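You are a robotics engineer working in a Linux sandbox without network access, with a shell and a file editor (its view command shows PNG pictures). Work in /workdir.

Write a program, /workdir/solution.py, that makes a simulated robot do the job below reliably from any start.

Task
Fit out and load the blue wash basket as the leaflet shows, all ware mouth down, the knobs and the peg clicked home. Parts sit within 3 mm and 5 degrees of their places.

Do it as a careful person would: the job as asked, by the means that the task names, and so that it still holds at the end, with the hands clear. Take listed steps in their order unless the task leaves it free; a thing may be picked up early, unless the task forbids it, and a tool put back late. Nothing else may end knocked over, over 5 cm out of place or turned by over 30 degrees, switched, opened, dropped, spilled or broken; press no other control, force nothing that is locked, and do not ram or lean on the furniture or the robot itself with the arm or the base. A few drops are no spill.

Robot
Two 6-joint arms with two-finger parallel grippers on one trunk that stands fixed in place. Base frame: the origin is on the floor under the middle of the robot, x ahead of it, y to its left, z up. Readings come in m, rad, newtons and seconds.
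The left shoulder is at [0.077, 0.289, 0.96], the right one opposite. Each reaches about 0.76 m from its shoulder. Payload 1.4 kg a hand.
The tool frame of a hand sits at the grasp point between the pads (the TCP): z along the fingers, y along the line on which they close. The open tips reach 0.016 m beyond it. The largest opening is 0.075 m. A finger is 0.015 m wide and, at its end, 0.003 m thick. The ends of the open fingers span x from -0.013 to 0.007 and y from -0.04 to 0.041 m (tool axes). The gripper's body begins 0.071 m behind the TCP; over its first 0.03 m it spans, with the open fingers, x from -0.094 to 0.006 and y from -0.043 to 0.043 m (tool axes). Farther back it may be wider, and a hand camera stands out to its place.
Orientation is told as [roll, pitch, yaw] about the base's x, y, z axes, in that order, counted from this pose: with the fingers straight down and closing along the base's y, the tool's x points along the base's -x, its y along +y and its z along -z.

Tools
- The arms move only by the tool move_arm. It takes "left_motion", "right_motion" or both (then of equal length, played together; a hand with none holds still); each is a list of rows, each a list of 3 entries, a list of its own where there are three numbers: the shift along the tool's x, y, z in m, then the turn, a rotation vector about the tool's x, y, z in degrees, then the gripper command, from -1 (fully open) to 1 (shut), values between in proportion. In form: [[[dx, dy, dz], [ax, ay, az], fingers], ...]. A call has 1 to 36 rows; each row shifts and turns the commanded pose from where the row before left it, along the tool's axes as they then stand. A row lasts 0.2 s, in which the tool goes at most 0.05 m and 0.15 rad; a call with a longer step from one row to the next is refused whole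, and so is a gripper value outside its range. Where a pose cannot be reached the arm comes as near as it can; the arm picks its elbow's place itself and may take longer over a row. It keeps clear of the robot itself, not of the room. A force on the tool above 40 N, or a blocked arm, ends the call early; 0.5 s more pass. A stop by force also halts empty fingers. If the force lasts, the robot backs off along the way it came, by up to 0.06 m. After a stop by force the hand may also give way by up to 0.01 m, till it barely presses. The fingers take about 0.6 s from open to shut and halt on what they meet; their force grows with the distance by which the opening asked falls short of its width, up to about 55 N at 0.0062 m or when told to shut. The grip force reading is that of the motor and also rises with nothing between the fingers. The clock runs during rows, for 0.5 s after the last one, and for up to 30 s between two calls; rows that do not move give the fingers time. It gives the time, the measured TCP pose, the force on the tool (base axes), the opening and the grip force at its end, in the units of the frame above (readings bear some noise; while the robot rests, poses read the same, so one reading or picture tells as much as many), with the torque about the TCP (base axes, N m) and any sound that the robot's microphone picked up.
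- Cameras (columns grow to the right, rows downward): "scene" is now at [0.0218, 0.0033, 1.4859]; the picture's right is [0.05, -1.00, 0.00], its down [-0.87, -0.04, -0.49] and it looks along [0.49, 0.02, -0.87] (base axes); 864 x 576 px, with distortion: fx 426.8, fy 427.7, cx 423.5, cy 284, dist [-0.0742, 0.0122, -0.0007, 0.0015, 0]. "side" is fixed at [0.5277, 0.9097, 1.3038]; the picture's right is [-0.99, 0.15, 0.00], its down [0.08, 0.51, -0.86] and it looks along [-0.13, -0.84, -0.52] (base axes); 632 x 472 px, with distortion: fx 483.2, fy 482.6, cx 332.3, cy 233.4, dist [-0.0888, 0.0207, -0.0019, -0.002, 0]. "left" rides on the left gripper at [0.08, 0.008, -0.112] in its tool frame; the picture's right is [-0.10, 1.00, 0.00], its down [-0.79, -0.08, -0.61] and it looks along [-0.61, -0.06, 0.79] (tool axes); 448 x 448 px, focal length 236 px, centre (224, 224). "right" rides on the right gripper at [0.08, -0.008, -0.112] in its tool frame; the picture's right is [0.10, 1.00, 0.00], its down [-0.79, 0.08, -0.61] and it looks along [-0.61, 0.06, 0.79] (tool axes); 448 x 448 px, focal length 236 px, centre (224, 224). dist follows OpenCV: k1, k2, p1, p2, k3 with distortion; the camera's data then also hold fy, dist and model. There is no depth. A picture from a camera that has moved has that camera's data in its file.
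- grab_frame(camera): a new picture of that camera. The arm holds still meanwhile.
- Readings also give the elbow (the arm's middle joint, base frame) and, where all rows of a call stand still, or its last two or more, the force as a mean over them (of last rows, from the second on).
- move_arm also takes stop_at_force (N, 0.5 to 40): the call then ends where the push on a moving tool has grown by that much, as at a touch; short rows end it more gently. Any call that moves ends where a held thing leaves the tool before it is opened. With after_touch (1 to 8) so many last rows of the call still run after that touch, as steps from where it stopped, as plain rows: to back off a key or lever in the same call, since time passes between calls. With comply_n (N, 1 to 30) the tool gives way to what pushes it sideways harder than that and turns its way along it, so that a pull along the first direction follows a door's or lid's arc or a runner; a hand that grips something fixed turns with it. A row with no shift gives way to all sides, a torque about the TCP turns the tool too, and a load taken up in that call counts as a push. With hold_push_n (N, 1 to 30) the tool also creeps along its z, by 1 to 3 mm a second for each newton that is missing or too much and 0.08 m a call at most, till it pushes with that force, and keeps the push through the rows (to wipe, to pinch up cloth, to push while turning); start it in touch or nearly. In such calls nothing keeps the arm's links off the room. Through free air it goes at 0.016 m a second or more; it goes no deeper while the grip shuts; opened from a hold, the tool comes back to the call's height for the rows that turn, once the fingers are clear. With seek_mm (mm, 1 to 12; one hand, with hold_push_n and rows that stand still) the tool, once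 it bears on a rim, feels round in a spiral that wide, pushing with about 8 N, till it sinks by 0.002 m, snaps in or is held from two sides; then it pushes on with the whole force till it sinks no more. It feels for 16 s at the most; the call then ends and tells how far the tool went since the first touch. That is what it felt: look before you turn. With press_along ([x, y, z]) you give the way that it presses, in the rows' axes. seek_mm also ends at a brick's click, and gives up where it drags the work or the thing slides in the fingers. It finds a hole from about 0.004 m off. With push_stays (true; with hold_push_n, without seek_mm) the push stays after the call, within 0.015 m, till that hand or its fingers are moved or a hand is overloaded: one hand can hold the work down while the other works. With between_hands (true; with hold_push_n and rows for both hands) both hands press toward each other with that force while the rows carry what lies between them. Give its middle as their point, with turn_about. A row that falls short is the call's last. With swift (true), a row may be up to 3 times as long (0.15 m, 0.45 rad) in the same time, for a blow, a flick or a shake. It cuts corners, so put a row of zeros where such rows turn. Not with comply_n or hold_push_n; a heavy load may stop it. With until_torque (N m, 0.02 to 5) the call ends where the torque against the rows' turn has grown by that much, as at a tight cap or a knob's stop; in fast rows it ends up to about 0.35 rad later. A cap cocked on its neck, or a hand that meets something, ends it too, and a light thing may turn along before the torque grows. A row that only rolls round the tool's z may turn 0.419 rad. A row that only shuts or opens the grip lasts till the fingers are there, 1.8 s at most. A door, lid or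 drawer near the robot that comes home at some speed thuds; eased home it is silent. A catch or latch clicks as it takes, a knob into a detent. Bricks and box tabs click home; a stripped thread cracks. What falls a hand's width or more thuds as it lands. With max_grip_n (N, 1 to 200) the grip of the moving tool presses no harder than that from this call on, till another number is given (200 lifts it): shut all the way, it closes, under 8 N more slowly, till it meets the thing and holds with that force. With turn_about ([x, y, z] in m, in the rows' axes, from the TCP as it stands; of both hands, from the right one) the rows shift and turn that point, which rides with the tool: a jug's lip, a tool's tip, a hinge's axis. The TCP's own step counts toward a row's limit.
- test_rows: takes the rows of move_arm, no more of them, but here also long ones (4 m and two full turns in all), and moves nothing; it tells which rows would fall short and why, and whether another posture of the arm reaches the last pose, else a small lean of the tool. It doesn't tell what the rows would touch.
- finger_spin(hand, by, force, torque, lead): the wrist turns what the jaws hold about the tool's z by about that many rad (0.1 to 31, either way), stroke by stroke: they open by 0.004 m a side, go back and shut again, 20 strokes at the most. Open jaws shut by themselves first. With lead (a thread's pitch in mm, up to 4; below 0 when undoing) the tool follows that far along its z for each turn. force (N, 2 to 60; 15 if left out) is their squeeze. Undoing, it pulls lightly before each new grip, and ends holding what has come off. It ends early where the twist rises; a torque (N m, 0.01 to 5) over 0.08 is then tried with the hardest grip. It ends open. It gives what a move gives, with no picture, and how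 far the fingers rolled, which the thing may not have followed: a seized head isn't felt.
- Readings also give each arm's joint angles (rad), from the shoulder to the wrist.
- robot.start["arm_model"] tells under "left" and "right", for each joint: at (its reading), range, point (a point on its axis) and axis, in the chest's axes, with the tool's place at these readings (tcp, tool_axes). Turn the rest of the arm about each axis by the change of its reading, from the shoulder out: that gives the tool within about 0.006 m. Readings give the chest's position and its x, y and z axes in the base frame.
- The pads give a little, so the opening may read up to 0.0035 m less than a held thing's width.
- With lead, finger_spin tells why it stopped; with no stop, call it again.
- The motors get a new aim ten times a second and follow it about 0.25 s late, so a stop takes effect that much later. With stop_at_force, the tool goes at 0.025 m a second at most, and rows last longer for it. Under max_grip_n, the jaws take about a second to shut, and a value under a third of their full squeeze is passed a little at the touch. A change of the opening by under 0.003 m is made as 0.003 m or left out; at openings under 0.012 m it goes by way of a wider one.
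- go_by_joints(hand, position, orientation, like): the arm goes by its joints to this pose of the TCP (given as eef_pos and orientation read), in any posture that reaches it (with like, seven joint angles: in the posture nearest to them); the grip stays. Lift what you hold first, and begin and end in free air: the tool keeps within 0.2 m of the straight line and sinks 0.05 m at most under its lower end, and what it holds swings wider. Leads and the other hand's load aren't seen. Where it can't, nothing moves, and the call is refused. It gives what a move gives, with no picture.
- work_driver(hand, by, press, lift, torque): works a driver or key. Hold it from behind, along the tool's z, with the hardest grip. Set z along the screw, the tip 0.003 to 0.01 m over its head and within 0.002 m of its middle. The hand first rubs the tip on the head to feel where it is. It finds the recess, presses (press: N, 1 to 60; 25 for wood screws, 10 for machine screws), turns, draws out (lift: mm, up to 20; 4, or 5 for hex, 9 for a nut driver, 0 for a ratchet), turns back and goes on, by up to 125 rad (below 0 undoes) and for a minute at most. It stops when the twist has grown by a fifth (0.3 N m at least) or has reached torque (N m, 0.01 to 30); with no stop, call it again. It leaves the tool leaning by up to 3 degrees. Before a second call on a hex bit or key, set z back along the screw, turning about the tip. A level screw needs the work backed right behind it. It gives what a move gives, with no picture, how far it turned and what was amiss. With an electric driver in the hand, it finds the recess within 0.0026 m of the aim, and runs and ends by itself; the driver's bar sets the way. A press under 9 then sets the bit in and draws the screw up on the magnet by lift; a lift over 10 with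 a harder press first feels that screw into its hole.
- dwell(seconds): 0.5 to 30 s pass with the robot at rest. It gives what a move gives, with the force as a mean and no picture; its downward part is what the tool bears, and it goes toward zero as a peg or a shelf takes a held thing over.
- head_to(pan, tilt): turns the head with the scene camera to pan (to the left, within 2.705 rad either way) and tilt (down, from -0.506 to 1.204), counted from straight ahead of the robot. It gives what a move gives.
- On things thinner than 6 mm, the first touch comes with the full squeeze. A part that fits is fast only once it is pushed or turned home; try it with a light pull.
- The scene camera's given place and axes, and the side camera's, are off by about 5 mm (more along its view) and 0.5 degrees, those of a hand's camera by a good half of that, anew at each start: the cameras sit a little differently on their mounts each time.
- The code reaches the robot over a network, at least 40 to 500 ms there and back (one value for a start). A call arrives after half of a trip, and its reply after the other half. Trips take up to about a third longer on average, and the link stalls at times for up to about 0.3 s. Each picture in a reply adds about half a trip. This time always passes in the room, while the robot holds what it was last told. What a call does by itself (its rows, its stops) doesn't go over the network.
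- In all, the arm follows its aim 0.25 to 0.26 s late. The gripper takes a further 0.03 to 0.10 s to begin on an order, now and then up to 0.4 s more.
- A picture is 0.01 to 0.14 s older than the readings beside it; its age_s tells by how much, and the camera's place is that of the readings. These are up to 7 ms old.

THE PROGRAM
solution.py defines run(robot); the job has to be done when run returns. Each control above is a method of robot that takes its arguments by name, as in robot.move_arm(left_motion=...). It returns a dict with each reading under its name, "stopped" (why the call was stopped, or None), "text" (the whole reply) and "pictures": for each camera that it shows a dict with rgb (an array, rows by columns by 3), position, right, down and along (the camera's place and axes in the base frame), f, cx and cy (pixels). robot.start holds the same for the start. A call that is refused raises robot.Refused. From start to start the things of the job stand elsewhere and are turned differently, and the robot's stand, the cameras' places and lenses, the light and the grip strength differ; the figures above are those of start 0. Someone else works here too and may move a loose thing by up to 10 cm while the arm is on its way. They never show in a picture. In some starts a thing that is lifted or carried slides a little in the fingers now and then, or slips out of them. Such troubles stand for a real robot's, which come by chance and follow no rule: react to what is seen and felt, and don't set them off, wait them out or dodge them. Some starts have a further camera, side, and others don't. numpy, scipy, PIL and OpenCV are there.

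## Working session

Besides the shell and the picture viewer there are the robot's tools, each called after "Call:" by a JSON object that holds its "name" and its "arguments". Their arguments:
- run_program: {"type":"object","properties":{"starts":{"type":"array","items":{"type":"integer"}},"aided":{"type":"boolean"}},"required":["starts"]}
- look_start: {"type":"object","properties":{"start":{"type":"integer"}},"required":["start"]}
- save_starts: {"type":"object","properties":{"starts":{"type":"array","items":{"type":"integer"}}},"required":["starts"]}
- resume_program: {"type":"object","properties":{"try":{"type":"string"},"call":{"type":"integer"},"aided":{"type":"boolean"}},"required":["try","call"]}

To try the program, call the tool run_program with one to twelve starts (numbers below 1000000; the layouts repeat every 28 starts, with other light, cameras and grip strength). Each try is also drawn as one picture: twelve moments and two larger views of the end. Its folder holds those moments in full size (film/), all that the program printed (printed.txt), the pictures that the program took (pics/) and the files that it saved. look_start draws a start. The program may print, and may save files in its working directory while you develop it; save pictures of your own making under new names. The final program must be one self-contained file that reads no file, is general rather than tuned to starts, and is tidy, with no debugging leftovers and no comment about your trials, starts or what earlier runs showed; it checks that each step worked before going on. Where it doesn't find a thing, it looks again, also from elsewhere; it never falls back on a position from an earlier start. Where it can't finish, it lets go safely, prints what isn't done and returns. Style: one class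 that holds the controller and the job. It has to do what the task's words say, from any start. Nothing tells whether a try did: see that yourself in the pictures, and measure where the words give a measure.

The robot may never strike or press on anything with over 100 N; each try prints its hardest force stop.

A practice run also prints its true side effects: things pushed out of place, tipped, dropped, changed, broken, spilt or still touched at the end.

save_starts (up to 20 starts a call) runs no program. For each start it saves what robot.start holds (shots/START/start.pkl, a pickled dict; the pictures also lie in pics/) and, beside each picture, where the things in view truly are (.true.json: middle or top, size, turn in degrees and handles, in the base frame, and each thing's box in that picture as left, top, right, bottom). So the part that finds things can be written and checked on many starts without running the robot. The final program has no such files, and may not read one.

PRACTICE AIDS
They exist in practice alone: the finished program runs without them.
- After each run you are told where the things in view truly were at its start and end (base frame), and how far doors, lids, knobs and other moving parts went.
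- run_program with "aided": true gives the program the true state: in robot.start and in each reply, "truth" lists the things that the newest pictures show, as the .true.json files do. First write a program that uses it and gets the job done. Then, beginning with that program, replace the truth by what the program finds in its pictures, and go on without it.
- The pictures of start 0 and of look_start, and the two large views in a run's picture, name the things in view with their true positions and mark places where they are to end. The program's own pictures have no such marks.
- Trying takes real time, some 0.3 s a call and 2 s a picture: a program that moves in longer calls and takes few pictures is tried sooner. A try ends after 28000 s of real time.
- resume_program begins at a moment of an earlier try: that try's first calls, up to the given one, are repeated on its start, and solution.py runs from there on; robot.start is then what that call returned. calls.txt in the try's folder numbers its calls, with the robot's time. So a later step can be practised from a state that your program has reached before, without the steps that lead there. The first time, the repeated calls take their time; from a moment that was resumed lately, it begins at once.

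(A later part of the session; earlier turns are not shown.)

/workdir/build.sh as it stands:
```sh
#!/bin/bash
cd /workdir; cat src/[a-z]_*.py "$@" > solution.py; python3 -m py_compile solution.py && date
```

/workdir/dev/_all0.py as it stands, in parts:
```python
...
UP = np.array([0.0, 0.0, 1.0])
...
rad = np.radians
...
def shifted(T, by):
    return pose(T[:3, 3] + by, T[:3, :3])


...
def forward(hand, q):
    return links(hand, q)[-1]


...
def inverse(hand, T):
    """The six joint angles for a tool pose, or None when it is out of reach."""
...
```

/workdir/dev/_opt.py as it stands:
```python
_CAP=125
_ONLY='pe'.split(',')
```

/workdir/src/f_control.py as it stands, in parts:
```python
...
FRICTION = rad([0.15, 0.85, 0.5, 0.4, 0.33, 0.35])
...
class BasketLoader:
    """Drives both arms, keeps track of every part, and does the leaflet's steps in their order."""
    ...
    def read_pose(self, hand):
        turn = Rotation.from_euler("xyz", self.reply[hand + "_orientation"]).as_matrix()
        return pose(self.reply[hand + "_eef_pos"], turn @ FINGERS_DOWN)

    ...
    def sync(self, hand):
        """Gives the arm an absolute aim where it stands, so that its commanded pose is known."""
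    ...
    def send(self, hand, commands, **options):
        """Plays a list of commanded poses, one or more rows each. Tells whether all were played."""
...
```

```bash
cd /workdir; cat src/i_job.py; cat dev/tail.py
```

```text
    # ------------------------------------------------------------ bringing the basket within reach

    def basket_room(self, poses):
        """For each pose of the basket, its gap from the trays and, less room for fingers, from the loose parts."""
        points = np.vstack([apply(B, BASKET_FOOT) for B in poses])
        loose = [(part.kind.form, part.T) for part in self.parts if part.frame == "table"]
        room = np.minimum(distance(points, self.trays), distance(points + 0.008 * UP, loose) - 0.012)
        return room.reshape(len(poses), -1).min(1)

    def basket_spot(self, turns, wish):
        """The place nearest to the wished one where the basket has room in each of those turns."""
        tray = self.trays[0][1][:3, 3]
        spots = [np.array([x, y, TABLE]) for x in np.arange(max(tray[0] - 0.127, 0.4), tray[0] - 0.01, 0.01)
                 for y in np.arange(tray[1] + 0.24, tray[1] + 0.37, 0.005)]
        room = np.min([self.basket_room([pose(spot, rz(turn)) for spot in spots]) for turn in turns], axis=0)
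        return spots[np.argmin(np.linalg.norm((spots - wish)[:, :2], axis=1) - 12 * np.minimum(room, 0.009))]

    def basket_route(self, goal):
        """Poses that lead the basket to the goal, by way of a place with room to turn if it needs one."""
        B = self.basket()
        route = level_path(B, goal)
        if self.basket_room(route).min() < min(0.004, self.basket_room([B, goal]).min() - 0.001):
            spot = self.basket_spot([yaw_of(T) for T in route[::2]], (B + goal)[:3, 3] / 2)
            stops = [B, pose(spot, B[:3, :3]), pose(spot, goal[:3, :3]), goal]
            route = [T for a, b in zip(stops, stops[1:]) for T in level_path(a, b)]
        return route

    def drag_basket(self, hand, route):
        """Takes the basket by the wall that leads farthest along the route, and slides it that far."""
        B, choices = self.basket(), []
        others = self.bounds + self.fixtures + self.things(*[part for part in self.parts if part.frame == "basket"])
        for G, opening in BASKET_GRASPS:
            if self.raised(hand, B @ G, HOVER, 0) is None or self.posture_cost(hand, B @ G) > 3:
                continue
            costs = np.array([self.posture_cost(hand, T @ G) for T in route])
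            costs[gaps(self.spheres(hand, [T @ G for T in route], opening), others) < 0.01] = np.inf
            n = np.argmax(np.r_[costs, np.inf] > 3)
            if n and gaps(self.spheres(hand, [B @ G], opening), self.obstacles())[0] > 0.003:
                choices.append((n - 0.3 * costs[:n].mean() + 1.5 * G[2, 0] - 20 * G[2, 3], n, G, opening))
        if not choices:
            return False
        _, n, G, opening = max(choices, key=lambda choice: choice[0])
        self.set_fingers(hand, opening)
        if not self.travel(hand, shifted(B @ G, HOVER * UP)) or not self.sight_basket(self.look(hand)):
            return self.find_basket_again(hand)
        if np.linalg.norm((self.basket() - B)[:3, 3]) > 0.01:
            return True
        self.glide(hand, shifted(self.basket() @ G, 0.025 * UP))
        if self.glide(hand, self.basket() @ G):
            self.set_fingers(hand, 0, max_grip_n=45)
            self.drive(hand, [self.joints(hand, shifted(T @ G, 0.001 * UP)) for T in route[:n]], free=False)
            self.move_basket_estimate(self.tool(hand) @ inv(G))
            self.relax(hand)
            self.set_fingers(hand, opening)
        self.back_off(hand)
        return (self.sight_basket(self.look_at(hand, self.basket()[:3, 3] + 0.02 * UP, 0.25))
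                or self.find_basket_again(hand))

    def arrange_basket(self):
        """Slides the basket to where both hands reach all of it, its socket toward the robot."""
        goal = pose(self.basket_spot([-np.pi / 2], np.array([0.25, 0, TABLE])), rz(-np.pi / 2))
        for _ in range(7):
            if self.basket_near(goal, 0.012, 6) or not any(
                    self.drag_basket(hand, self.basket_route(goal)) for hand in SIDE if self.arms[hand].looks):
                break
        self.arranged = self.basket()

    def basket_near(self, T, shift, degrees):
        off = to_vector(inv(T) @ self.basket())
        return np.linalg.norm(off[:2]) < shift and abs(off[5]) < rad(degrees)

    # ------------------------------------------------------------ picking and placing

    def relax(self, hand):
        """Takes the push off whatever the hand bears on."""
        arm = self.arms[hand]
        self.send(hand, [forward(hand, arm.q + arm.lag.mean(0))] * 2)

    def back_off(self, hand, height=HOVER):
        top = self.raised(hand, self.tool(hand), height)
        if top is None or not self.glide(hand, top, free=False):
            self.send(hand, [shifted(self.read_pose(hand), height * share * UP) for share in (0.3, 0.6, 1, 1)])

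    def approach(self, move):
        """Brings the open hand over the part and measures it from there. Tells whether it lies as planned."""
        hand, part, planned = move.hand, move.part, self.pose_of(move.part)
        for attempt in range(3):
            before = self.pose_of(part)
            top = self.raised(hand, before @ move.grip, HOVER)
            if top is None or not (self.glide if attempt else self.travel)(hand, top):
                return False
            view = self.look(hand)
            if part.frame == "basket" and not self.sight_basket(view):
                self.find_basket_again(hand)
                return False
            if not self.sight_part(view, part, doubt([0.002, 0.002, 0.0012], [0.003, 0.003, 0.01], before)):
                part.examined = False
                return False
            if np.linalg.norm((self.pose_of(part) - before)[:3, 3]) < 0.005:
                break
        return np.linalg.norm((self.pose_of(part) - planned)[:3, 3]) < 0.02

    def grip(self, move):
        """Closes the hand on the part. Tells whether it holds it."""
        hand, part, opening = move.hand, move.part, move.width + move.part.kind.leeway + 0.002
        self.set_fingers(hand, opening)
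        if not self.approach(move):
            return False
        move.origin, move.clicks = self.pose_of(part), self.clicks
        goal = move.origin @ move.grip
        reached = self.settle(hand, shifted(goal, 0.022 * UP), PAD[None], 0.0012) and self.glide(hand, goal, 0.008)
        if reached and abs((self.tool(hand) - goal)[2, 3]) > 0.003:
            reached = self.glide(hand, goal, 0.008, free=False) and (self.tool(hand) - goal)[2, 3] < 0.007
        if reached:
            self.set_fingers(hand, 0, max_grip_n=part.kind.squeeze)
        if not (reached and max(0.0014, move.width - 0.008) < self.opening(hand) < move.width + 0.005):
            self.set_fingers(hand, opening)
            self.back_off(hand)
            part.examined = False
            return False
        self.set_pose(part, move.origin, hand)
        part.T[1, 3], part.width = inv(move.grip)[1, 3], self.opening(hand)
        part.covariance = part.covariance + doubt([0.001, 0.0007, 0.001], 0.03 if part.kind.round else 0.004, part.T)
        return True

    def check_hold(self, hand, view):
        """Measures how the part sits in the fingers now. If it is gone, it is forgotten and the hand opens."""
        part = self.held(hand)
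        if self.opening(hand) > max(0.0014, part.width - 0.006):
            self.sight_part(view, part, doubt(0.0003, 0.008 if part.kind.round else 0.002, part.T))
            return True
        self.parts.remove(part)
        self.set_fingers(hand, 0.03)
        return False

    def observe(self, move, aside=True):
        """Measures the part in the hand and the basket, by the hand's own camera and from aside by the other's."""
        hand, part = move.hand, move.part
        view = self.look(hand)
        if not self.check_hold(hand, view):
            return False
        if move.target.frame == "table":
            return True
        sighted = part.kind is not GRID and self.sight_basket(view)
        second = (aside or not sighted) and self.watch(OTHER[hand], part)
        return second and self.sight_part(second, part, doubt([0.0008, 0.0002, 0.001], [0.002, 0.012, 0.002], part.T),
                                          LOOK_NOISE if sighted else doubt(0.003, 0.01)) or sighted

    def goal(self, move, height, aside=(0, 0)):
        """The tool's pose that holds the part so high above its target."""
        return shifted(self.pose_of(move.target) @ move.spin @ inv(move.part.T), [*aside, height])

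    def offsets(self, move):
        """How far the feet of the held part are from where they are to rest."""
        feet = move.part.kind.feet
        return apply(self.pose_of(move.part), feet) - apply(self.pose_of(move.target) @ move.spin, feet)

    def line_up(self, move, height, within, aside=(0, 0)):
        return self.settle(move.hand, self.goal(move, height, aside), apply(move.part.T, move.part.kind.feet), within)

    def carry(self, move, height):
        """Brings the held part over its target, and again if it or the basket is then seen to have shifted."""
        hand, part, target = move.hand, move.part, move.target
        for _ in range(3):
            cost, move.spin = self.holds(hand, part, self.pose_of(target), [(inv(part.T), move.width)], 0.3)[0]
            if cost > BLOCKED + 18 or not self.travel(hand, self.goal(move, height)):
                return False
            before = self.goal(move, height)
            if self.observe(move):
                change = to_vector(inv(before) @ self.goal(move, height))
                if np.linalg.norm(change[:3]) < 0.012 and np.linalg.norm(change[3:]) < rad(5):
                    return True
            elif not (self.held(hand) and self.find_basket_again(hand)):
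                return False
        return False

    def swing_peg(self, move):
        """Turns the peg in a light grip, by its pin against the holder, till it points along the fingers."""
        hand, part = move.hand, move.part
        for _ in range(5):
            if PUSH_TILTS[0] < grip_tilt(inv(part.T)) < PUSH_TILTS[1]:
                return True
            path, lead = self.stroke(hand, part.T)[1], np.zeros(3)
            if path is None or not (self.travel(hand, shifted(path[0], 0.03 * UP))
                                    and self.settle(hand, path[0], PAD[None], 0.0015)):
                return False
            self.set_fingers(hand, 0, max_grip_n=2)
            for T in path[1:]:
                for _ in range(3):
                    q = self.joints(hand, shifted(T, lead))
                    if q is None or not self.drive(hand, [q], free=False):
                        break
                    lag = (T - self.tool(hand))[:3, 3]
                    lead = np.clip(lead + 0.7 * lag, -0.018, 0.018)
                    _say('   S', lag * 1e3, lead * 1e3, self.reply[hand + '_wrist_force'], self.reply[hand + '_finger_force'])
                    if np.linalg.norm(lag) < 0.0025:
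                        break
            self.set_fingers(hand, 0, max_grip_n=PEG.squeeze)
            self.look(hand)
            self.glide(hand, shifted(path[2], 0.035 * UP), free=False)
            view = self.look(hand)
            self.refit_held(view, part, rad(np.arange(-20, 61, 8)), path[-1])
            if not self.check_hold(hand, view):
                return False
        return False

    def lower_ware(self, move):
        """Lets a cup down into its cell and sets it on the middle of it."""
        hand, entry = move.hand, move.part.kind.entry
        if not (self.line_up(move, entry + 0.004, 0.002) and self.glide(hand, self.goal(move, 0.009), 0.008, free=False)
                and self.observe(move, aside=False) and self.offsets(move)[0, 2] < 0.018):
            return False
        for _ in range(4):
            self.line_up(move, 0.005, 0.0012)
            self.glide(hand, self.goal(move, -0.001), 0.004, free=False)
            if np.linalg.norm(self.offsets(move)[0, :2]) < 0.0011:
                break
        return True

    def thread(self, move):
        """Feels the part into its guides, into its socket or onto its studs, and takes it home."""
        hand, kind = move.hand, move.part.kind
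        for attempt, aside in enumerate(POKES):
            if attempt % 3 == 0 and not (self.line_up(move, kind.entry + 0.007, 0.0015) and self.observe(move)):
                return False
            if not (self.line_up(move, kind.entry + 0.004, 0.0008, aside)
                    and self.glide(hand, self.goal(move, kind.entry - 0.01, aside), 0.004, free=False)
                    and self.observe(move)):
                return False
            off = self.offsets(move)
            if off[:, 2].max() < kind.entry - 0.0035 and np.abs(off[:, :2]).max() < 0.0035 and self.take_home(move):
                return True
            self.glide(hand, self.goal(move, kind.entry + 0.009, aside), free=False)
        return False

    def take_home(self, move):
        """Lets a threaded part down to its seat. A peg or knob is pushed till it clicks."""
        hand, part, force = move.hand, move.part, 0
        if part.kind not in PUSH_FITS:
            self.glide(hand, self.goal(move, -0.006), 0.006, free=False)
            return self.offsets(move)[:, 2].max() < 0.007
        seat = shifted(self.tool(hand), -self.offsets(move)[0, 2] * UP)
        for most in (22, 29, 36):
            if self.clicks > move.clicks or self.reply[hand + "_wrist_force"][2] > 32 or self.reply["stopped"]:
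                break
            self.push(hand, seat, part.T[:3, 3], np.linspace(force, most, 7)[1:])
            force = most
        self.push(hand, self.tool(hand), part.T[:3, 3], [force / 2, 3])
        part.clicked = self.clicks > move.clicks
        return part.clicked

    def put(self, move):
        """Lifts the held part, carries it to its target and seats it there."""
        hand, kind = move.hand, move.part.kind
        self.back_off(hand)
        if not (self.check_hold(hand, self.look(hand))
                and (kind is not PEG or move.target.place is None or self.swing_peg(move))
                and self.carry(move, 0.016 + (kind.entry if move.target.frame == "basket" else 0.008))):
            return False
        if kind in WARE and move.target.frame == "basket":
            return self.lower_ware(move)
        if move.target.place is not None:
            return self.thread(move)
        return self.line_up(move, 0.012, 0.002) and self.glide(hand, self.goal(move, -0.002), 0.005, free=False)

    def set_aside(self, move):
        """Sets the held part down at a free place, or where it was taken from, when it cannot go to its target."""
        hand, part = move.hand, move.part
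        places = [(self.holds(hand, part, T, [(inv(part.T), move.width)], 0.3)[0][0], T)
                  for T in self.stages(part) + [move.origin]]
        for _, T in sorted(places, key=lambda place: place[0])[:3]:
            move.target = self.stage_at(T)
            if self.put(move) or not self.held(hand):
                break
        else:
            points, solids = apply(self.pose_of(part), part.kind.surface), self.obstacles(part)
            drop = next(d for d in count(0, 0.002) if distance(points - d * UP, solids).min() < 0.002)
            self.glide(hand, shifted(self.tool(hand), -drop * UP), free=False)
        if self.held(hand):
            self.let_go(move)

    def let_go(self, move):
        self.relax(move.hand)
        self.set_pose(move.part, self.pose_of(move.part))
        self.set_fingers(move.hand, move.width + move.part.kind.leeway)
        self.back_off(move.hand)
        move.part.examined = False

    def check_place(self, part, place, hand):
        """Measures where a part has come to rest in the basket, and tells whether that is its place."""
        kind, sightings = part.kind, 0
        wanted = min((place @ spin for spin in kind.spins), key=lambda T: np.linalg.norm(T - part.T))
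        if kind in WARE:
            part.T, part.covariance = pose([*part.T[:2, 3], place[2, 3]]), doubt([0.002, 0.002, 0.0003], 0.008)
        else:
            part.T = shifted(wanted, (part.T - place)[2, 3] * UP * (kind.round and not part.clicked))
            part.covariance = doubt([0.0002 if kind in DIVIDERS else 0.001, 0.001, 0.003], [0.02, 0.03, 0.012])
        for yaw in () if part.clicked else (-35, 35, 0):
            view = self.look_at(hand, self.pose_of(part)[:3, 3], 0.2 if kind.round else 0.28, yaw,
                                0 if kind in WARE else 20, part)
            if self.sight_basket(view):
                sightings += self.sight_part(view, part, NO_DOUBT)
            else:
                self.find_basket_again(hand)
            if sightings == 2 or sightings and kind in WARE and np.linalg.norm((part.T - place)[:2, 3]) < 0.001:
                break
        off = apply(part.T, kind.feet) - apply(wanted, kind.feet)
        allowed = min(0.0017 + 0.0003 * len(part.tried), 0.0028) if kind in WARE else 0.003
        part.examined = part.clicked or sightings > 0
        seated = np.linalg.norm(off[:, :2], axis=1).max() < allowed and off[:, 2].max() < 0.005 and kind not in PUSH_FITS
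        part.place = place if part.clicked or sightings and seated else None
        return part.place is not None

    # ------------------------------------------------------------ the job

    def open_places(self, kind):
        """The empty places for that kind, the farthest from the right hand first."""
        places = [T for T in kind.places if not any(part.place is T for part in self.parts)]
        return sorted(places, key=lambda T: -np.linalg.norm((self.basket() @ T)[:2, 3] - [0.06, -0.3]))

    def next_move(self, kind):
        """The move that goes toward filling an open place, first of all with a part that is nearly there."""
        loose, places = [part for part in self.of_kind(kind) if part.place is None], self.open_places(kind)
        for part, place in product(loose, places):
            if np.linalg.norm((self.pose_of(part) - self.basket() @ place)[:2, 3]) < 0.025:
                return self.plan([part], place)
        return self.plan(loose, places[0]) if loose else None

    def fit_one(self, kind):
        """One move toward filling the next open place of that kind. Tells whether it is worth going on."""
        if len(self.of_kind(kind)) < len(kind.places):
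            self.search(kind)
        for part in self.of_kind(kind):
            if not part.examined and not self.examine(part):
                return True
        if not self.basket_near(self.arranged, 0.03, 12):
            self.arrange_basket()
        move = self.next_move(kind)
        if move is None:
            return False
        move.part.tried.append(move.way)
        if not self.grip(move):
            return True
        move.part.stagings += move.target.place is None
        off = self.offsets(move)[0]
        threaded = kind in PUSH_FITS and np.linalg.norm(off[:2]) < 0.004 and off[2] < kind.entry - 0.002
        if threaded and move.target.place is not None and self.take_home(move) or self.put(move):
            self.let_go(move)
            if move.target.place is not None:
                self.check_place(move.part, move.target.place, move.hand)
        elif self.held(move.hand):
            self.set_aside(move)
        return True

    def do_step(self, kind):
        for _ in range(3 * len(kind.places) + 5):
            if not self.open_places(kind) or not self.fit_one(kind):
                break
        return not self.open_places(kind)

    def inspect(self):
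        """Checks all the ware once more before the grid covers it, and puts right what has shifted."""
        for part in [part for part in self.parts if part.kind in WARE and part.place is not None]:
            self.check_place(part, part.place, "right")
        return all(self.do_step(kind) for kind in WARE)

    def prepare(self):
        if not (self.survey() and self.calibrate("left")):
            return False
        self.arrange_basket()
        if not self.calibrate("right"):
            return False
        self.locate_holder()
        return True

    def run(self):
        if self.prepare():
            for kind in STEPS:
                if kind is GRID and not self.inspect() or not self.do_step(kind):
                    break
        for hand in SIDE:
            self.park(hand)
        for kind in STEPS:
            if self.open_places(kind):
                print(f"Not done: {len(self.open_places(kind))} x {kind.name}")


def run(robot):
    BasketLoader(robot).run()

# ================= development only
import pickle, time, io, base64, zlib, traceback
np.set_printoptions(precision=1, suppress=True, linewidth=200)
_TRUTH = {}; _G = globals(); _N = [0]; _LOG = []; _CLOCK = [0]; _SAVE = _G.get('_SAVE', True)
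_IDS = {id(k): ('k', i) for i, k in enumerate(STEPS)}
_IDS.update({id(T): ('p', i, n) for i, k in enumerate(STEPS) for n, T in enumerate(k.places)})
class _P(pickle.Pickler):
    def persistent_id(self, o): return _IDS.get(id(o))
class _U(pickle.Unpickler):
    def persistent_load(self, p): return STEPS[p[1]] if p[0] == 'k' else STEPS[p[1]].places[p[2]]
def _dump(j):
    b = io.BytesIO(); d = {k: v for k, v in vars(j).items() if k not in ('robot', 'numbers', 'prepare', 'do_step')}
    d['reply'] = {k: v for k, v in d['reply'].items() if k not in ('pictures', 'truth', 'arm_model')}; _P(b).dump(d); return b.getvalue()
_OUT = open('dbg.txt', 'w') if _SAVE else None
def _say(*a): print('%d|%.0f' % (_N[0], _CLOCK[0]), *a, flush=True, file=_OUT)
class _Robot:
    def __init__(s, r): s.r = r; s.start = r.start; s.Refused = r.Refused; _LOG.append(('start', {}, {k: v for k, v in r.start.items() if k != 'pictures'}))
    def __getattr__(s, name):
        def call(**kw):
            _N[0] += 1; r = getattr(s.r, name)(**kw); _CLOCK[0] = r.get('clock', _CLOCK[0]); q = dict(r)
            q['pictures'] = {c: {k: (cv2.imencode('.png', v)[1] if k == 'rgb' else v) for k, v in p.items()} for c, p in (r.get('pictures') or {}).items()} if _SAVE else {}
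            _LOG.append((name, kw, q))
            if _N[0] > _G.get('_CAP', 900) + _G.get('_CALL', 0): raise RuntimeError('cap')
            if q['pictures'] and r.get('truth'): _TRUTH.update({t['name']: t for t in r['truth']}, all=r['truth'])
            if r.get('stopped'): _say('  STOP', r['stopped'][:110])
            for line in r.get('text', '').split('\n'):
                if any(w in line.lower() for w in ('heard', 'out of reach')): _say('  SOUND', line[-110:])
            return r
        return call
def _overlay(view, fit, tag):
    if not _SAVE or not hasattr(fit, 'pixels'): return
    im = cv2.resize(view.rgb.clip(0, 255).astype(np.uint8), None, fx=2, fy=2, interpolation=cv2.INTER_CUBIC)
    for p, f in zip(fit.pixels, fit.found): cv2.circle(im, tuple(int(x) for x in np.round((p * 2 + .5) * 16)), 10, (255, 255, 0) if f > .4 else (255, 0, 255), -1, cv2.LINE_AA, 4)
    if im.shape[0] == 896: im = im[:640][::-1, ::-1]
    cv2.imwrite('o%04d_%s.jpg' % (_N[0], tag), np.ascontiguousarray(im[..., ::-1]), [1, 85])
_last = {}
def _keep(name):
    f = _G[name]
    def g(*a, **k): _last[name] = r = f(*a, **k); return r
    _G[name] = g
_keep('fit_basket'); _keep('track_part')
def _mm(A, B): v = to_vector(inv(A) @ B); return '%s%s' % (A[:3, :3] @ v[:3] * 1e3, np.degrees(A[:3, :3] @ v[3:]))
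def _where(T): return '%s ax%s' % (np.round(T[:3, 3] * 1e3).astype(int), np.round(T[:3, 2] * 100).astype(int))
def _wrap(name, before=None, after=None):
    f = getattr(BasketLoader, name)
    def g(self, *a, **k):
        m = before(self, *a, **k) if before else None; r = f(self, *a, **k)
        if after: after(self, r, m, *a, **k)
        return r
    setattr(BasketLoader, name, g)
_wrap('sight_basket', lambda j, v, *a, **k: inv(j.tool(v.hand)) @ j.basket(), lambda j, r, m, v, *a, **k: (
    _say('   B', v.hand[0], r, '%.2f %.2f n%d' % (_last['fit_basket'].score, _last['fit_basket'].rim, _last['fit_basket'].count), _mm(j.basket() @ inv(m), j.tool(v.hand))),
    (not r or _last['fit_basket'].score < .45) and _overlay(v, _last['fit_basket'], 'B' + v.hand[0])))
_wrap('sight_part', lambda j, v, p, *a, **k: j.pose_of(p), lambda j, r, m, v, p, *a, **k: (
    _say('   P', v.hand[0], p.kind.name[:5], p.frame, r, '%.2f n%d s%.1f' % (_last['track_part'].score, _last['track_part'].count, getattr(_last['track_part'], 'swell', 9)), _mm(m, j.pose_of(p))), _overlay(v, _last['track_part'], 'P' + v.hand[0])))
_wrap('survey', None, lambda j, r, m: (_say('survey', r, _where(j.basket()), round(np.degrees(j.state[20])), len(j.parts)), [_say('  ', p.kind.name, _where(j.pose_of(p))) for p in j.parts if p.kind in (PEG, KNOB, GRID)]))
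_wrap('calibrate', None, lambda j, r, m, h: _say('calibrate', h, r, np.degrees(j.errors(h)[0]), j.errors(h)[1] * 1e3, (j.arms[h].mount - CAMERA_IN_TOOL[h])[:3, 3] * 1e3))
_wrap('drag_basket', None, lambda j, r, m, h, route: _say('drag', r, len(route), _where(j.basket()), round(np.degrees(j.state[20])), 'goal', _where(route[-1])))
_wrap('examine', None, lambda j, r, m, p: _say(' examine', p.kind.name, r, _where(j.pose_of(p)), getattr(p, 'note', '')))
_wrap('search', None, lambda j, r, m, k: _say(' search', k.name, r, [_where(j.pose_of(p)) for p in j.of_kind(k) if p.place is None]))
_wrap('plan', lambda j, *a, **k: time.process_time(), lambda j, r, m, *a, **k: _say('PLAN', None if r is None else '%s %s %s tilt %.0f w%.0f cost %.0f -> %s %s t%.0f' % (
    r.part.kind.name, _where(j.pose_of(r.part)), r.hand, grip_tilt(r.grip), r.width * 1e3, r.cost, 'stage' if r.target.place is None else 'place', _where(j.pose_of(r.target)), time.process_time() - m)))
_wrap('grip', None, lambda j, r, m, mv: _say(' pick', r, 'open %.1f' % (1e3 * j.opening(mv.hand)), 'F %.0f' % j.reply[mv.hand + '_finger_force']))
_wrap('watch', None, lambda j, r, m, h, p: (_say('   W', h[0], r is not None, '%.2f %.2f n%d' % (_last['fit_basket'].score, _last['fit_basket'].rim, _last['fit_basket'].count))))
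_wrap('push', None, lambda j, r, m, h, T, p, f: _say('    g push %.0f' % f[-1], r, _mm(T, j.tool(h)), 'z%.1f' % (1e3 * (j.tool(h)[2, 3] - TABLE)), np.array(j.reply[h + '_wrist_force'])))
_wrap('observe', None, lambda j, r, m, mv, *a, **k: _say('   O', bool(r), (j.offsets(mv) * 1e3).round(1).tolist()))
_wrap('set_aside', None, lambda j, r, m, mv: _say(' set_aside', j.held(mv.hand) is None))
_wrap('put', None, lambda j, r, m, mv: _say(' put', r))
_wrap('glide', None, lambda j, r, m, h, T, *a, **k: _say('    g', r, _mm(T, j.tool(h)), 'z%.1f' % (1e3 * (j.tool(h)[2, 3] - TABLE)), np.array(j.reply[h + '_wrist_force'])))
def _true(j, p, place):
    B = _TRUTH.get('wash basket'); c = [t for t in _TRUTH.get('all', []) if p.kind.name.split()[-1] in t['name'] and p.kind.name.split()[0] in t['name']]
    if not B or not c: return ''
    yaw = j.state[20] + wrap(rad(B['yaw']) - j.state[20], np.pi / 2); F = pose([*B['centre'][:2], TABLE], rz(yaw)) @ pose([0, .01, 0])
    return 'TRUE %s' % (min((apply(inv(F), t['centre']) - place[:3, 3] for t in c), key=np.linalg.norm) * 1e3)
_wrap('check_place', None, lambda j, r, m, p, t, *a: _say('CHECK', p.kind.name, r, 'click' if p.clicked else (p.T - t)[:3, 3] * 1e3, _true(j, p, t)))
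_wrap('sync', None, lambda j, r, m, h: _say('    g sync', h, j.arms[h].synced, _mm(j.arms[h].command, j.read_pose(h))))
_wrap('find_basket_again', None, lambda j, r, m, h: _say(' refind', r, _where(j.basket()), round(np.degrees(j.state[20]))))
def _check(j, r, m, *a, **k):
    if _SAVE: open('st%04d.pkl' % _N[0], 'wb').write(_dump(j))
_wrap('fit_one', None, _check); _wrap('prepare', None, _check)
def run(robot):
    t = time.process_time(); robot = _Robot(robot)
    try:
        if '_STATE' in _G:
            j = BasketLoader.__new__(BasketLoader); vars(j).update(_U(io.BytesIO(zlib.decompress(base64.b64decode(_STATE)))).load())
            j.robot, j.numbers, j.prepare, _N[0] = robot, count(1000), lambda: True, _CALL
        else: j = BasketLoader(robot)
        step = j.do_step
        def do_step(k):
            if '_ONLY' in _G and k.name[:2] not in _ONLY: return True
            r = step(k); _say('STEP', k.name, r)
            return r or k in PUSH_FITS
        j.do_step = do_step
        if '_HOOK' in _G: _HOOK(j)
        _G['_J'] = j; j.run()
    except Exception as e: str(e) != 'cap' and print(traceback.format_exc()[-500:]); _say(traceback.format_exc()[-600:] if str(e) != 'cap' else 'CAP')
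    finally:
        if _SAVE: pickle.dump(_LOG, open('log.pkl', 'wb'))
    print('cpu %.0f calls %d' % (time.process_time() - t, _N[0]))
```

```bash
cd /workdir; cat dev/show.sh dev.sh; dev/show.sh 019_start105 60 130 v | cut -c1-170 | tail -75
```

```text
#!/bin/bash
# show.sh run [from to [v]]
f=/workdir/runs/$1/dbg.txt
if [ -n "$4" ]; then awk -F'|' -v a=$2 -v b=$3 '$1>=a && $1<=b' $f | grep -v "${5:-zzzz}" | sed 's/  */ /g; s/\[ /[/g; s/ \]/]/g' | cut -c1-120
else awk -F'|' -v a=${2:-0} -v b=${3:-99999} '$1>=a && $1<=b' $f | grep -v '   g \|   B \|   P \|   W \|   O \|calibr\|survey\|^[0-9|]*    [kgp]\|pick True\|put True' | sed 's/ax\[  0   0 100\]//g; s/  */ /g; s/\[ /[/g; s/ \]/]/g; s/|[0-9]*//; s/ divider//; s/ t[0-9]*$//' | cut -c1-110; fi
#!/bin/bash
# [CAP=n] [HOOK=file] dev.sh [only-list|all] [run-dir call]
cd /workdir; echo "_CAP=${CAP:-900}" > dev/_opt.py
[ -n "$1" ] && [ "$1" != all ] && echo "_ONLY='$1'.split(',')" >> dev/_opt.py
[ -n "$2" ] && python3 -c "
import base64,zlib,sys
print('_STATE=%r;_CALL=$3'%base64.b64encode(zlib.compress(open('runs/$2/st%04d.pkl'%$3,'rb').read())))" >> dev/_opt.py
./build.sh dev/_opt.py $HOOK dev/tail.py
65|152 S [-2.7 0.8 -2.4] [-10.5 1.4 -8.] [2.0, -0.6, 1.5] 5.2
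66|153 S [-2.5 0.9 -1.3] [-12.3 2. -8.9] [1.7, -0.5, 2.1] 4.6
67|154 S [-2.4 0.5 -2.9] [-13.9 2.4 -10.9] [2.6, 0.2, -0.1] 4.4
68|155 S [-0.7 0.7 -0.4] [-14.4 2.8 -11.2] [1.5, -0.5, 2.1] 4.3
69|156 S [1.4 0.1 0.4] [-13.4 2.9 -10.9] [1.2, 0.0, -0.8] 4.2
72|160 g True [0.2 0.1 1.][-0.2 -0.2 -0.1] z76.5 [-0.9 -1.2 0.2]
73|160 R -45.644543923378095 [(37, 0.72, 37), (39, 0.73, 38), (40, 0.7, 37), (40, 0.7, 37), (55, 0.54, 25), (71, 0.52, 2
73|160 swung 38.603131013481665 [-1.6 -0.1 11.1]
73|160 P r peg right True 0.73 n38 s0.1 [0.2 -0. -0.][0.4 0.3 0.1]
75|167 g True [-0.8 0. 0.9][0. 0.2 -0.2] z47.4 [0.3 0.2 0.3]
77|170 S [-0.5 -1. 1.1] [-0.4 -0.7 0.7] [0.9, 0.3, -0.7] 6.1
78|171 S [-2.4 0.8 -1.7] [-2. -0.1 -0.4] [2.3, 0.4, 0.5] 6.6
79|172 S [-2. 0.6 -0.8] [-3.4 0.3 -1.] [1.6, 0.6, -0.3] 6.2
80|173 S [-3.5 0.5 -1.] [-5.9 0.7 -1.7] [2.7, 0.3, -0.7] 5.4
81|174 S [-3.2 0.7 -1.1] [-8.1 1.2 -2.4] [2.3, -0.2, -0.9] 6.7
82|176 S [-3. 0.7 -0.9] [-10.2 1.6 -3.] [2.2, -0.4, 0.3] 6.3
83|177 S [-4.5 0.8 -0.9] [-13.3 2.2 -3.7] [3.2, -1.1, -0.8] 6.0
84|178 S [-2.5 0.7 -1.6] [-15. 2.6 -4.8] [2.7, -0.6, 0.6] 5.5
85|180 S [-1.9 1.1 -0.1] [-16.4 3.4 -4.9] [1.8, -1.0, 1.0] 5.6
86|181 S [-0.9 0.5 -0.] [-17. 3.8 -4.9] [2.3, -1.4, -0.1] 5.8
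89|184 g True [0.3 1.4 1.6][-0.2 -0.4 0.2] z83.9 [-0.5 -0.2 0.]
90|184 R -23.863311014834196 [(-2, 0.67, 30), (4, 0.59, 29), (19, 0.82, 42), (19, 0.81, 42), (20, 0.8, 42), (20, 0.79, 4
90|184 swung 19.02290036872012 [-1.9 -0. 11.2]
90|184 P r peg right True 0.82 n42 s-0.1 [0.1 -0. -0.1][0.2 0.1 0.]
92|192 P r peg right True 0.58 n48 s-0.1 [0. 0.5 0.3][-0.4 -0.6 -0.]
92|192 B r True 0.50 0.42 n378 [3.1 -0.7 -0.][-0.2 -0.1 0.1]
95|200 W l True 0.28 0.42 n232
95|200 P l peg right True 0.67 n31 s0.2 [-0.2 0.7 -0.9][-0.3 -0.1 -0.]
95|200 O True [[2.8, 0.6, 26.6]]
96|202 g True [0.3 1.4 -1.3][0. -0.1 -0.] z83.7 [0.2 -0.1 0.6]
97|202 P r peg right True 0.64 n35 s-0.1 [0.1 0.1 0.1][0.6 -0.4 -0.]
97|202 B r True 0.50 0.40 n355 [-0.9 0.1 -0.1][-0.1 0. 0.1]
98|202 W l True 0.28 0.42 n227
98|202 P l peg right True 0.68 n32 s-0.1 [-0. 0.5 -0.6][-0.2 -0.1 -0.]
98|202 O True [[-0.5, 2.0, 17.8]]
99|204 g True [-0.4 -0.8 -1.8][-0.3 -0. 0.] z80.6 [-0.7 -1.5 0.2]
100|206 g True [0.1 -0.3 -0.4][-0.1 0.1 0.1] z81.9 [0.1 -0.5 -0.1]
101|208 g True [2.6 2.7 9.5][0.6 -0.2 -0.] z77.9 [0.2 -0.2 7.7]
102|208 P r peg right True 0.68 n33 s-0.0 [-0.2 0.1 0.2][-0.3 -0.2 -0.]
102|208 B r True 0.49 0.40 n348 [0.7 -0.3 0.9][0.1 -0.1 -0.1]
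103|208 W l True 0.27 0.41 n217
103|208 P l peg right True 0.66 n30 s-0.1 [-0. 0.3 -0.3][-0.3 0. -0.]
103|208 O True [[2.8, 2.5, 13.0]]
104|210 g True [-0.4 -0.9 0.1][-0.2 0.1 -0.1] z87.5 [0. 0.4 -0.6]
105|212 g True [1.4 1.4 2.2][0.5 -0.3 -0.] z84.6 [-0.2 -0.4 0.4]
106|213 g True [0.1 -0.7 -1.4][-0.3 -0.1 -0.] z81.0 [-0.3 -0.2 -0.1]
107|214 g True [-0.6 -1. -0.3][-0.3 0.1 0.1] z82.1 [0.3 0.3 -1.]
108|216 g True [0.2 -0.1 0.5][-0.1 -0. 0.1] z82.9 [1.1 0.4 -0.6]
109|218 g True [1.6 3.2 9.2][0.6 -0.2 0.] z77.6 [-0.6 -1.1 7.6]
110|218 P r peg right True 0.59 n31 s0.1 [-0.1 0. 0.1][-0.2 -0. -0.]
110|218 B r True 0.50 0.40 n352 [0.3 -1. -0.1][-0.1 0. -0.1]
111|218 W l True 0.27 0.41 n215
111|218 P l peg right True 0.70 n28 s0.1 [-0.1 0.1 -0.2][-0.2 0.1 -0.]
111|218 O True [[0.7, 2.7, 11.8]]
112|220 g True [0.2 0.4 -4.8][-0.1 0.4 0.3] z82.6 [1. 1.2 -0.6]
113|222 g True [1.6 1.7 1.6][0.5 -0.4 -0.2] z84.0 [0.7 -0.1 -0.4]
114|223 g True [-0.2 -0.2 -2.6][-0.2 0.3 -0.] z79.8 [-1.5 0.3 0.1]
115|225 g True [1.3 1.3 9.6][0.2 -0.2 0.1] z78.0 [-1.2 -0.5 8.9]
116|225 P r peg right True 0.67 n35 s0.1 [-0.1 0. 0.][-0.5 -0.1 0.]
116|225 B r True 0.49 0.41 n351 [-0.2 0.5 0.4][0.1 -0. -0.]
117|225 W l True 0.28 0.43 n225
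117|225 P l peg right True 0.71 n30 s-0.1 [0.2 0. 0.1][-0.3 -0. -0.]
117|225 O True [[2.3, 1.5, 12.8]]
118|228 g True [-2.8 -2.5 -3.][-0.9 0.4 0.1] z84.2 [-0.4 0.7 -1.]
119|229 g True [1.6 -0.5 0.7][-0.2 0.1 -0.1] z85.8 [0.2 0.9 0.7]
120|230 g True [0.1 -0.5 -0.4][0.2 -0. -0.1] z84.8 [0.5 0.5 0.]
121|230 P r peg right True 0.69 n34 s-0.1 [0.2 -0.3 -0.2][0.2 -0.1 0.1]
121|230 B r True 0.51 0.42 n370 [-0.6 -0.4 -1.5][-0.1 0.1 0.]
122|230 W l True 0.28 0.43 n230
122|230 P l peg right True 0.74 n34 s-0.1 [0.2 0.1 -0.1][-0.6 -0.1 0.]
122|230 O True [[-0.9, -0.8, 17.9]]
123|233 g True [1.3 0.6 1.4][0.1 -0.1 -0.1] z83.7 [-1.4 -1.4 0.1]
124|234 g True [1. 1.3 1.][0.2 -0.1 0.2] z83.3 [0.2 0.1 -0.4]
125|235 g True [-0.3 -0.9 -0.9][-0.2 0.1 -0.1] z81.4 [0.1 -0.4 1.6]
126|236 CAP
```

```bash
cd /workdir; cat > dev/seek.py <<'E'
import numpy as np
from scipy.spatial.transform import Rotation
def run(robot):
    r = robot.start; H='right'
    def R(r): return Rotation.from_euler('xyz', r[H+'_orientation']).as_matrix() @ np.diag([-1,1,-1.])
    p0=np.array(r[H+'_eef_pos'])
    def show(t,r): print(t, np.round((np.array(r[H+'_eef_pos'])-p0)*1e3,1), r[H+'_wrist_force'], r['clock'], r['stopped'], '|', ' '.join(l for l in r['text'].split('\n') if not any(l.startswith(k) for k in ('left','right','clock','chest','head')))[:400])
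    off=np.array(OFF)*1e-3
    r=robot.move_arm(right_motion=[[list(R(r).T@off),[0,0,0],1],[[0,0,0],[0,0,0],1]]); show('off',r)
    r=robot.move_arm(right_motion=[[[0,0,0],[0,0,0],1]]*ROWS, hold_push_n=PUSH, seek_mm=SEEK, press_along=list(R(r).T@[0,0,-1.])); show('seek',r)
    robot.grab_frame(camera='left'); robot.grab_frame(camera='right')
E
(echo "OFF=[3,3,-5];ROWS=10;PUSH=24;SEEK=6"; cat dev/seek.py) > solution.py; head -3 runs/019_start105/calls.txt; sed -n 99,102p runs/019_start105/calls.txt | cut -c1-150
```

```text
1 0.9 s go_by_joints
2 5.7 s move_arm
3 6.7 s go_by_joints
99 204.5 s move_arm
100 205.7 s move_arm
101 207.7 s move_arm
102 207.9 s grab_frame
```

Call:
{"name": "resume_program", "arguments": {"try": "019_start105", "call": 100}}

```text
start 105: the program ran to its end; ended at 226 s after 4 calls; force stops 0; side effects: wb peg is still touched; picture: runs/020_start105/film.png
truly, at the start (base frame, m): wash basket middle [0.517, 0.035, 0.789], turned 177.0 degrees; lower divider middle [0.407, 0.381, 0.767], turned -93.0 degrees; upper divider middle [0.475, 0.377, 0.767], turned -93.0 degrees; lower divider middle [0.441, 0.379, 0.767], turned -93.0 degrees; upper divider middle [0.509, 0.375, 0.767], turned -93.0 degrees; sauce pot middle [0.568, -0.26, 0.779], turned -90.0 degrees; sauce pot middle [0.485, -0.177, 0.779], turned -90.0 degrees; sauce pot middle [0.651, -0.343, 0.779], turned -90.0 degrees; tasting cup middle [0.485, -0.343, 0.781], turned -90.0 degrees; tasting cup middle [0.651, -0.177, 0.781], turned -90.0 degrees; tasting cup middle [0.485, -0.26, 0.781], turned -90.0 degrees; milk pot middle [0.568, -0.343, 0.779], turned -90.0 degrees; milk pot middle [0.568, -0.177, 0.779], turned -90.0 degrees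; milk pot middle [0.651, -0.26, 0.779], turned -90.0 degrees; hold-down grid middle [0.68, 0.424, 0.761], turned -165.0 degrees; lock knob middle [0.364, -0.177, 0.754], turned -12.0 degrees
truly, at the end (base frame, m): wash basket middle [0.431, 0.002, 0.789], turned -91.0 degrees; lower divider middle [0.407, 0.381, 0.767], turned -93.0 degrees; upper divider middle [0.475, 0.377, 0.767], turned -93.0 degrees; lower divider middle [0.441, 0.379, 0.767], turned -93.0 degrees; upper divider middle [0.509, 0.375, 0.767], turned -93.0 degrees; sauce pot middle [0.568, -0.26, 0.779], turned -90.0 degrees; sauce pot middle [0.485, -0.177, 0.779], turned -90.0 degrees; sauce pot middle [0.65, -0.343, 0.779], turned -90.0 degrees; tasting cup middle [0.484, -0.343, 0.781], turned -90.0 degrees; tasting cup middle [0.651, -0.177, 0.781], turned -90.0 degrees; tasting cup middle [0.489, -0.266, 0.781], turned -89.0 degrees; milk pot middle [0.567, -0.343, 0.779], turned -90.0 degrees; milk pot middle [0.568, -0.177, 0.779], turned -90.0 degrees; milk pot middle [0.651, -0.26, 0.779], turned -90.0 degrees; hold-down grid middle [0.68, 0.424, 0.761], turned -165.0 degrees; lock knob middle [0.364, -0.177, 0.754], turned -12.0 degrees
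off [3.7 3.6 3.4] [-0.7, 0.1, -0.2] 206.9 None | 
seek [ 4.8  5.3 -3.1] [-1.3, 1.8, 10.1] 225.1 None | the right tool went since the first touch: [0.0004, -0.0003, -0.0013]
```

```bash
cd /workdir; cat > solution.py <<'E'
import numpy as np
from scipy.spatial.transform import Rotation
def run(robot):
    r = robot.start; H='right'
    def R(r): return Rotation.from_euler('xyz', r[H+'_orientation']).as_matrix() @ np.diag([-1,1,-1.])
    p0=np.array(r[H+'_eef_pos'])
    def show(t,r): print(t, np.round((np.array(r[H+'_eef_pos'])-p0)*1e3,1), r[H+'_wrist_force'], r['clock'], r['stopped'], '|', ' '.join(l for l in r['text'].split('\n') if not any(l.startswith(k) for k in ('left','right','clock','chest','head')))[:400].replace('the right tool went since the first touch',''))
    def go(r,off):
        for i in range(4):
            d=p0+np.array(off)*1e-3-r[H+'_eef_pos']
            if np.linalg.norm(d)<0.0012: break
            r=robot.move_arm(right_motion=[[list(R(r).T@d*(1 if i==0 else .7)),[0,0,0],1],[[0,0,0],[0,0,0],1]])
        return r
    for off,seek in (([0,0],4),([2,0],4),([-2,0],4),([0,2.5],8),([0,-2.5],8),([2,2],12),([-2,-2],12)):
        r=go(r,off+[0]); show('off',r)
        r=robot.move_arm(right_motion=[[[0,0,0],[0,0,0],1]]*10, hold_push_n=8, seek_mm=seek, press_along=list(R(r).T@[0,0,-1.])); show('  seek',r)
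        r=robot.move_arm(right_motion=[[list(R(r).T@[0,0,0.008]),[0,0,0],1]]*3); 
E
```

```text
(no output)
```

Call:
{"name": "resume_program", "arguments": {"try": "019_start105", "call": 100}}

```text
start 105: the program ran to its end; ended at 366 s after 36 calls; force stops 0; side effects: wb peg is still touched; picture: runs/021_start105/film.png
truly, at the start (base frame, m): wash basket middle [0.517, 0.035, 0.789], turned 177.0 degrees; lower divider middle [0.407, 0.381, 0.767], turned -93.0 degrees; upper divider middle [0.475, 0.377, 0.767], turned -93.0 degrees; lower divider middle [0.441, 0.379, 0.767], turned -93.0 degrees; upper divider middle [0.509, 0.375, 0.767], turned -93.0 degrees; sauce pot middle [0.568, -0.26, 0.779], turned -90.0 degrees; sauce pot middle [0.485, -0.177, 0.779], turned -90.0 degrees; sauce pot middle [0.651, -0.343, 0.779], turned -90.0 degrees; tasting cup middle [0.485, -0.343, 0.781], turned -90.0 degrees; tasting cup middle [0.651, -0.177, 0.781], turned -90.0 degrees; tasting cup middle [0.485, -0.26, 0.781], turned -90.0 degrees; milk pot middle [0.568, -0.343, 0.779], turned -90.0 degrees; milk pot middle [0.568, -0.177, 0.779], turned -90.0 degrees; milk pot middle [0.651, -0.26, 0.779], turned -90.0 degrees; hold-down grid middle [0.68, 0.424, 0.761], turned -165.0 degrees; lock knob middle [0.364, -0.177, 0.754], turned -12.0 degrees
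truly, at the end (base frame, m): wash basket middle [0.428, -0.003, 0.789], turned -88.0 degrees; lower divider middle [0.407, 0.381, 0.767], turned -93.0 degrees; upper divider middle [0.475, 0.377, 0.767], turned -93.0 degrees; lower divider middle [0.441, 0.379, 0.767], turned -93.0 degrees; upper divider middle [0.509, 0.375, 0.767], turned -93.0 degrees; sauce pot middle [0.568, -0.26, 0.779], turned -90.0 degrees; sauce pot middle [0.485, -0.177, 0.779], turned -90.0 degrees; sauce pot middle [0.65, -0.343, 0.779], turned -90.0 degrees; tasting cup middle [0.484, -0.343, 0.781], turned -90.0 degrees; tasting cup middle [0.651, -0.177, 0.781], turned -90.0 degrees; tasting cup middle [0.489, -0.266, 0.781], turned -89.0 degrees; milk pot middle [0.567, -0.343, 0.779], turned -90.0 degrees; milk pot middle [0.568, -0.177, 0.779], turned -90.0 degrees; milk pot middle [0.651, -0.26, 0.779], turned -90.0 degrees; hold-down grid middle [0.68, 0.424, 0.761], turned -165.0 degrees; lock knob middle [0.364, -0.177, 0.754], turned -12.0 degrees
off [0. 0. 0.] [0.5, 0.8, -0.4] 205.7 None | 
  seek [ 3.7  7.  -3.7] [0.4, -0.4, 8.2] 224.1 None | : [0.0005, 0.0001, -0.0003]
off [ 1.6 -0.8 -0.3] [-1.3, -0.9, 0.5] 230.1 None | 
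  seek [ 1.4  1.4 -3.7] [-0.6, 0.6, 7.2] 248.3 None | : [0.0, -0.0002, -0.0004]
off [-2.3  0.1  0.3] [0.1, -1.6, 0.0] 253.2 None | 
  seek [-0.7  2.8 -3.2] [0.0, -1.4, 8.1] 271.1 None | : [0.0006, 0.0, -0.0004]
off [-0.4  1.9  0.1] [-0.9, -1.4, -0.8] 276.0 None | 
  seek [ -3.    1.1 -10.6] [0.6, 0.0, 0.4] 290.1 stopped in row 10 (right hand): it sank and bears again, or is held from two sides; the commanded pose is now the measured one | : [-0.0023, -0.0015, -0.007] stopped in row 10 (right hand): it sank and bears again, or is held from two sides; the commanded pose is now the measured one
off [-2.1 -2.9 -1. ] [-1.0, -1.3, -0.9] 296.1 None | 
  seek [  1.2  -1.2 -14.5] [-3.0, -0.6, 8.2] 314.7 None | : [0.0013, -0.0003, -0.0024]
off [3.6 0.9 2.3] [-0.3, -1.0, -2.4] 320.8 None | 
  seek [  3.7   6.  -13.1] [-1.3, -2.6, 7.1] 339.7 None | : [-0.0005, -0.0008, -0.0027]
off [-2.9 -3.7 -0.2] [1.6, 0.3, -1.2] 345.8 None | 
  seek [ -1.6  -6.8 -13. ] [-1.6, -0.8, 7.7] 364.4 None | : [0.0008, -0.0006, -0.0023]
```

```bash
cd /workdir; cat runs/021_start105/printed.txt
```

```text
off [0. 0. 0.] [0.5, 0.8, -0.4] 205.7 None | 
  seek [ 3.7  7.  -3.7] [0.4, -0.4, 8.2] 224.1 None | : [0.0005, 0.0001, -0.0003]
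off [ 1.6 -0.8 -0.3] [-1.3, -0.9, 0.5] 230.1 None | 
  seek [ 1.4  1.4 -3.7] [-0.6, 0.6, 7.2] 248.3 None | : [0.0, -0.0002, -0.0004]
off [-2.3  0.1  0.3] [0.1, -1.6, 0.0] 253.2 None | 
  seek [-0.7  2.8 -3.2] [0.0, -1.4, 8.1] 271.1 None | : [0.0006, 0.0, -0.0004]
off [-0.4  1.9  0.1] [-0.9, -1.4, -0.8] 276.0 None | 
  seek [ -3.    1.1 -10.6] [0.6, 0.0, 0.4] 290.1 stopped in row 10 (right hand): it sank and bears again, or is held from two sides; the commanded pose is now the measured one | : [-0.0023, -0.0015, -0.007] stopped in row 10 (right hand): it sank and bears again, or is held from two sides; the commanded pose is now the measured one
off [-2.1 -2.9 -1. ] [-1.0, -1.3, -0.9] 296.1 None | 
  seek [  1.2  -1.2 -14.5] [-3.0, -0.6, 8.2] 314.7 None | : [0.0013, -0.0003, -0.0024]
off [3.6 0.9 2.3] [-0.3, -1.0, -2.4] 320.8 None | 
  seek [  3.7   6.  -13.1] [-1.3, -2.6, 7.1] 339.7 None | : [-0.0005, -0.0008, -0.0027]
off [-2.9 -3.7 -0.2] [1.6, 0.3, -1.2] 345.8 None | 
  seek [ -1.6  -6.8 -13. ] [-1.6, -0.8, 7.7] 364.4 None | : [0.0008, -0.0006, -0.0023]
```

```bash
cd /workdir; cat dev/pv.py | head -30; python3 dev/pv.py 019_start105 4 3 97:164,180,120,120 102:164,180,120,120 110:164,180,120,120 116:164,180,120,120
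```

```text
# pv.py RUN cols scale N[:x,y,w,h] ... raw pictures by call number (hand pictures turned upright)
import sys,pickle,cv2,numpy as np
run,cols,sc=sys.argv[1],int(sys.argv[2]),float(sys.argv[3]); ims=[]; logs={}
for n in sys.argv[4:]:
    n,*crop=n.split(':'); run,n=n.split('/') if '/' in n else (run,n); n=int(n)
    if run not in logs: logs[run]=pickle.load(open(f'/workdir/runs/{run}/log.pkl','rb'))
    L=logs[run]; off=0
    while not L[n-off][2].get('pictures'): off+=1
    c,p=list(L[n-off][2]['pictures'].items())[0]; im=cv2.imdecode(p['rgb'],1)[...,::-1]
    if c!='scene': im=im[::-1,::-1]
    if crop: x,y,w,h=map(int,crop[0].split(',')); im=im[y:y+h,x:x+w]
    im=(255*(im/255.)**0.75).astype(np.uint8)
    im=cv2.resize(np.ascontiguousarray(im),None,fx=sc,fy=sc,interpolation=cv2.INTER_CUBIC if sc>1 else cv2.INTER_AREA); cv2.putText(im,str(n-off)+c[0],(3,14),0,.5,(0,255,255),1); ims.append(im)
H=max(i.shape[0] for i in ims); W=max(i.shape[1] for i in ims); ims=[cv2.copyMakeBorder(i,0,H-i.shape[0],0,W-i.shape[1],0) for i in ims]
while len(ims)%cols: ims.append(ims[0]*0)
cv2.imwrite('/workdir/v/a.png',np.vstack([np.hstack(ims[i:i+cols]) for i in range(0,len(ims),cols)]))
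```

View /workdir/v/a.png

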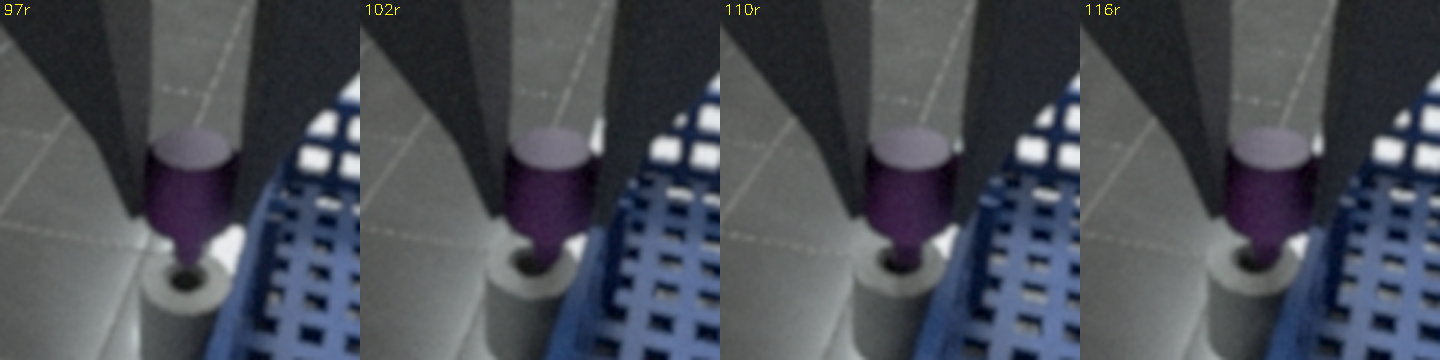

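```bash
cd /workdir; cat > dev/rep.py <<'E'

np.set_printoptions(precision=2, suppress=True, linewidth=200)
def run(robot):
    j = BasketLoader(robot); H='right'; arm=j.arms[H]; arm.grip=1.0
    j.send(H,[shifted(arm.command,0.03*UP)]*2); j.sync(H)
    T0=j.read_pose(H); q0=inverse(H,T0); f=open('rep.txt','w')
    def show(t,T): print(t, np.degrees(arm.q-inverse(H,T)), (j.read_pose(H)-T)[:3,3]*1e3, file=f)
    print('dq/dz(deg per -10mm)', np.degrees(inverse(H,shifted(T0,-0.01*UP))-q0), file=f)
    for n in range(4):
        j.send(H,[shifted(T0,z*UP) for z in (0.01,0.02,0.02)]); show('top ',shifted(T0,0.02*UP))
        j.send(H,[shifted(T0,z*UP) for z in (0.015,0.01,0.005,0.002,0,0)]); show(' down',T0)
        for z in (-0.002,-0.004,-0.006):
            j.send(H,[shifted(T0,z*UP)]*2); show('  step',shifted(T0,z*UP))
    rng=np.random.default_rng(0)
    for hold in (1,2):
      for n in range(5):
        j.send(H,[forward(H,q0+rad(1.5)*rng.choice([-1,1],6))]*2)
        j.send(H,[forward(H,q0+FRICTION*a*(-1)**i) for i,a in enumerate((2.4,2,1.7,1.45,1.25,1.1,0.95,0.8,0.65,0.5,0.3,0)) for _ in range(hold)]); show('dither%d'%hold,T0)
E
./build.sh dev/rep.py
```

```text
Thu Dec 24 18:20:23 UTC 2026
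```

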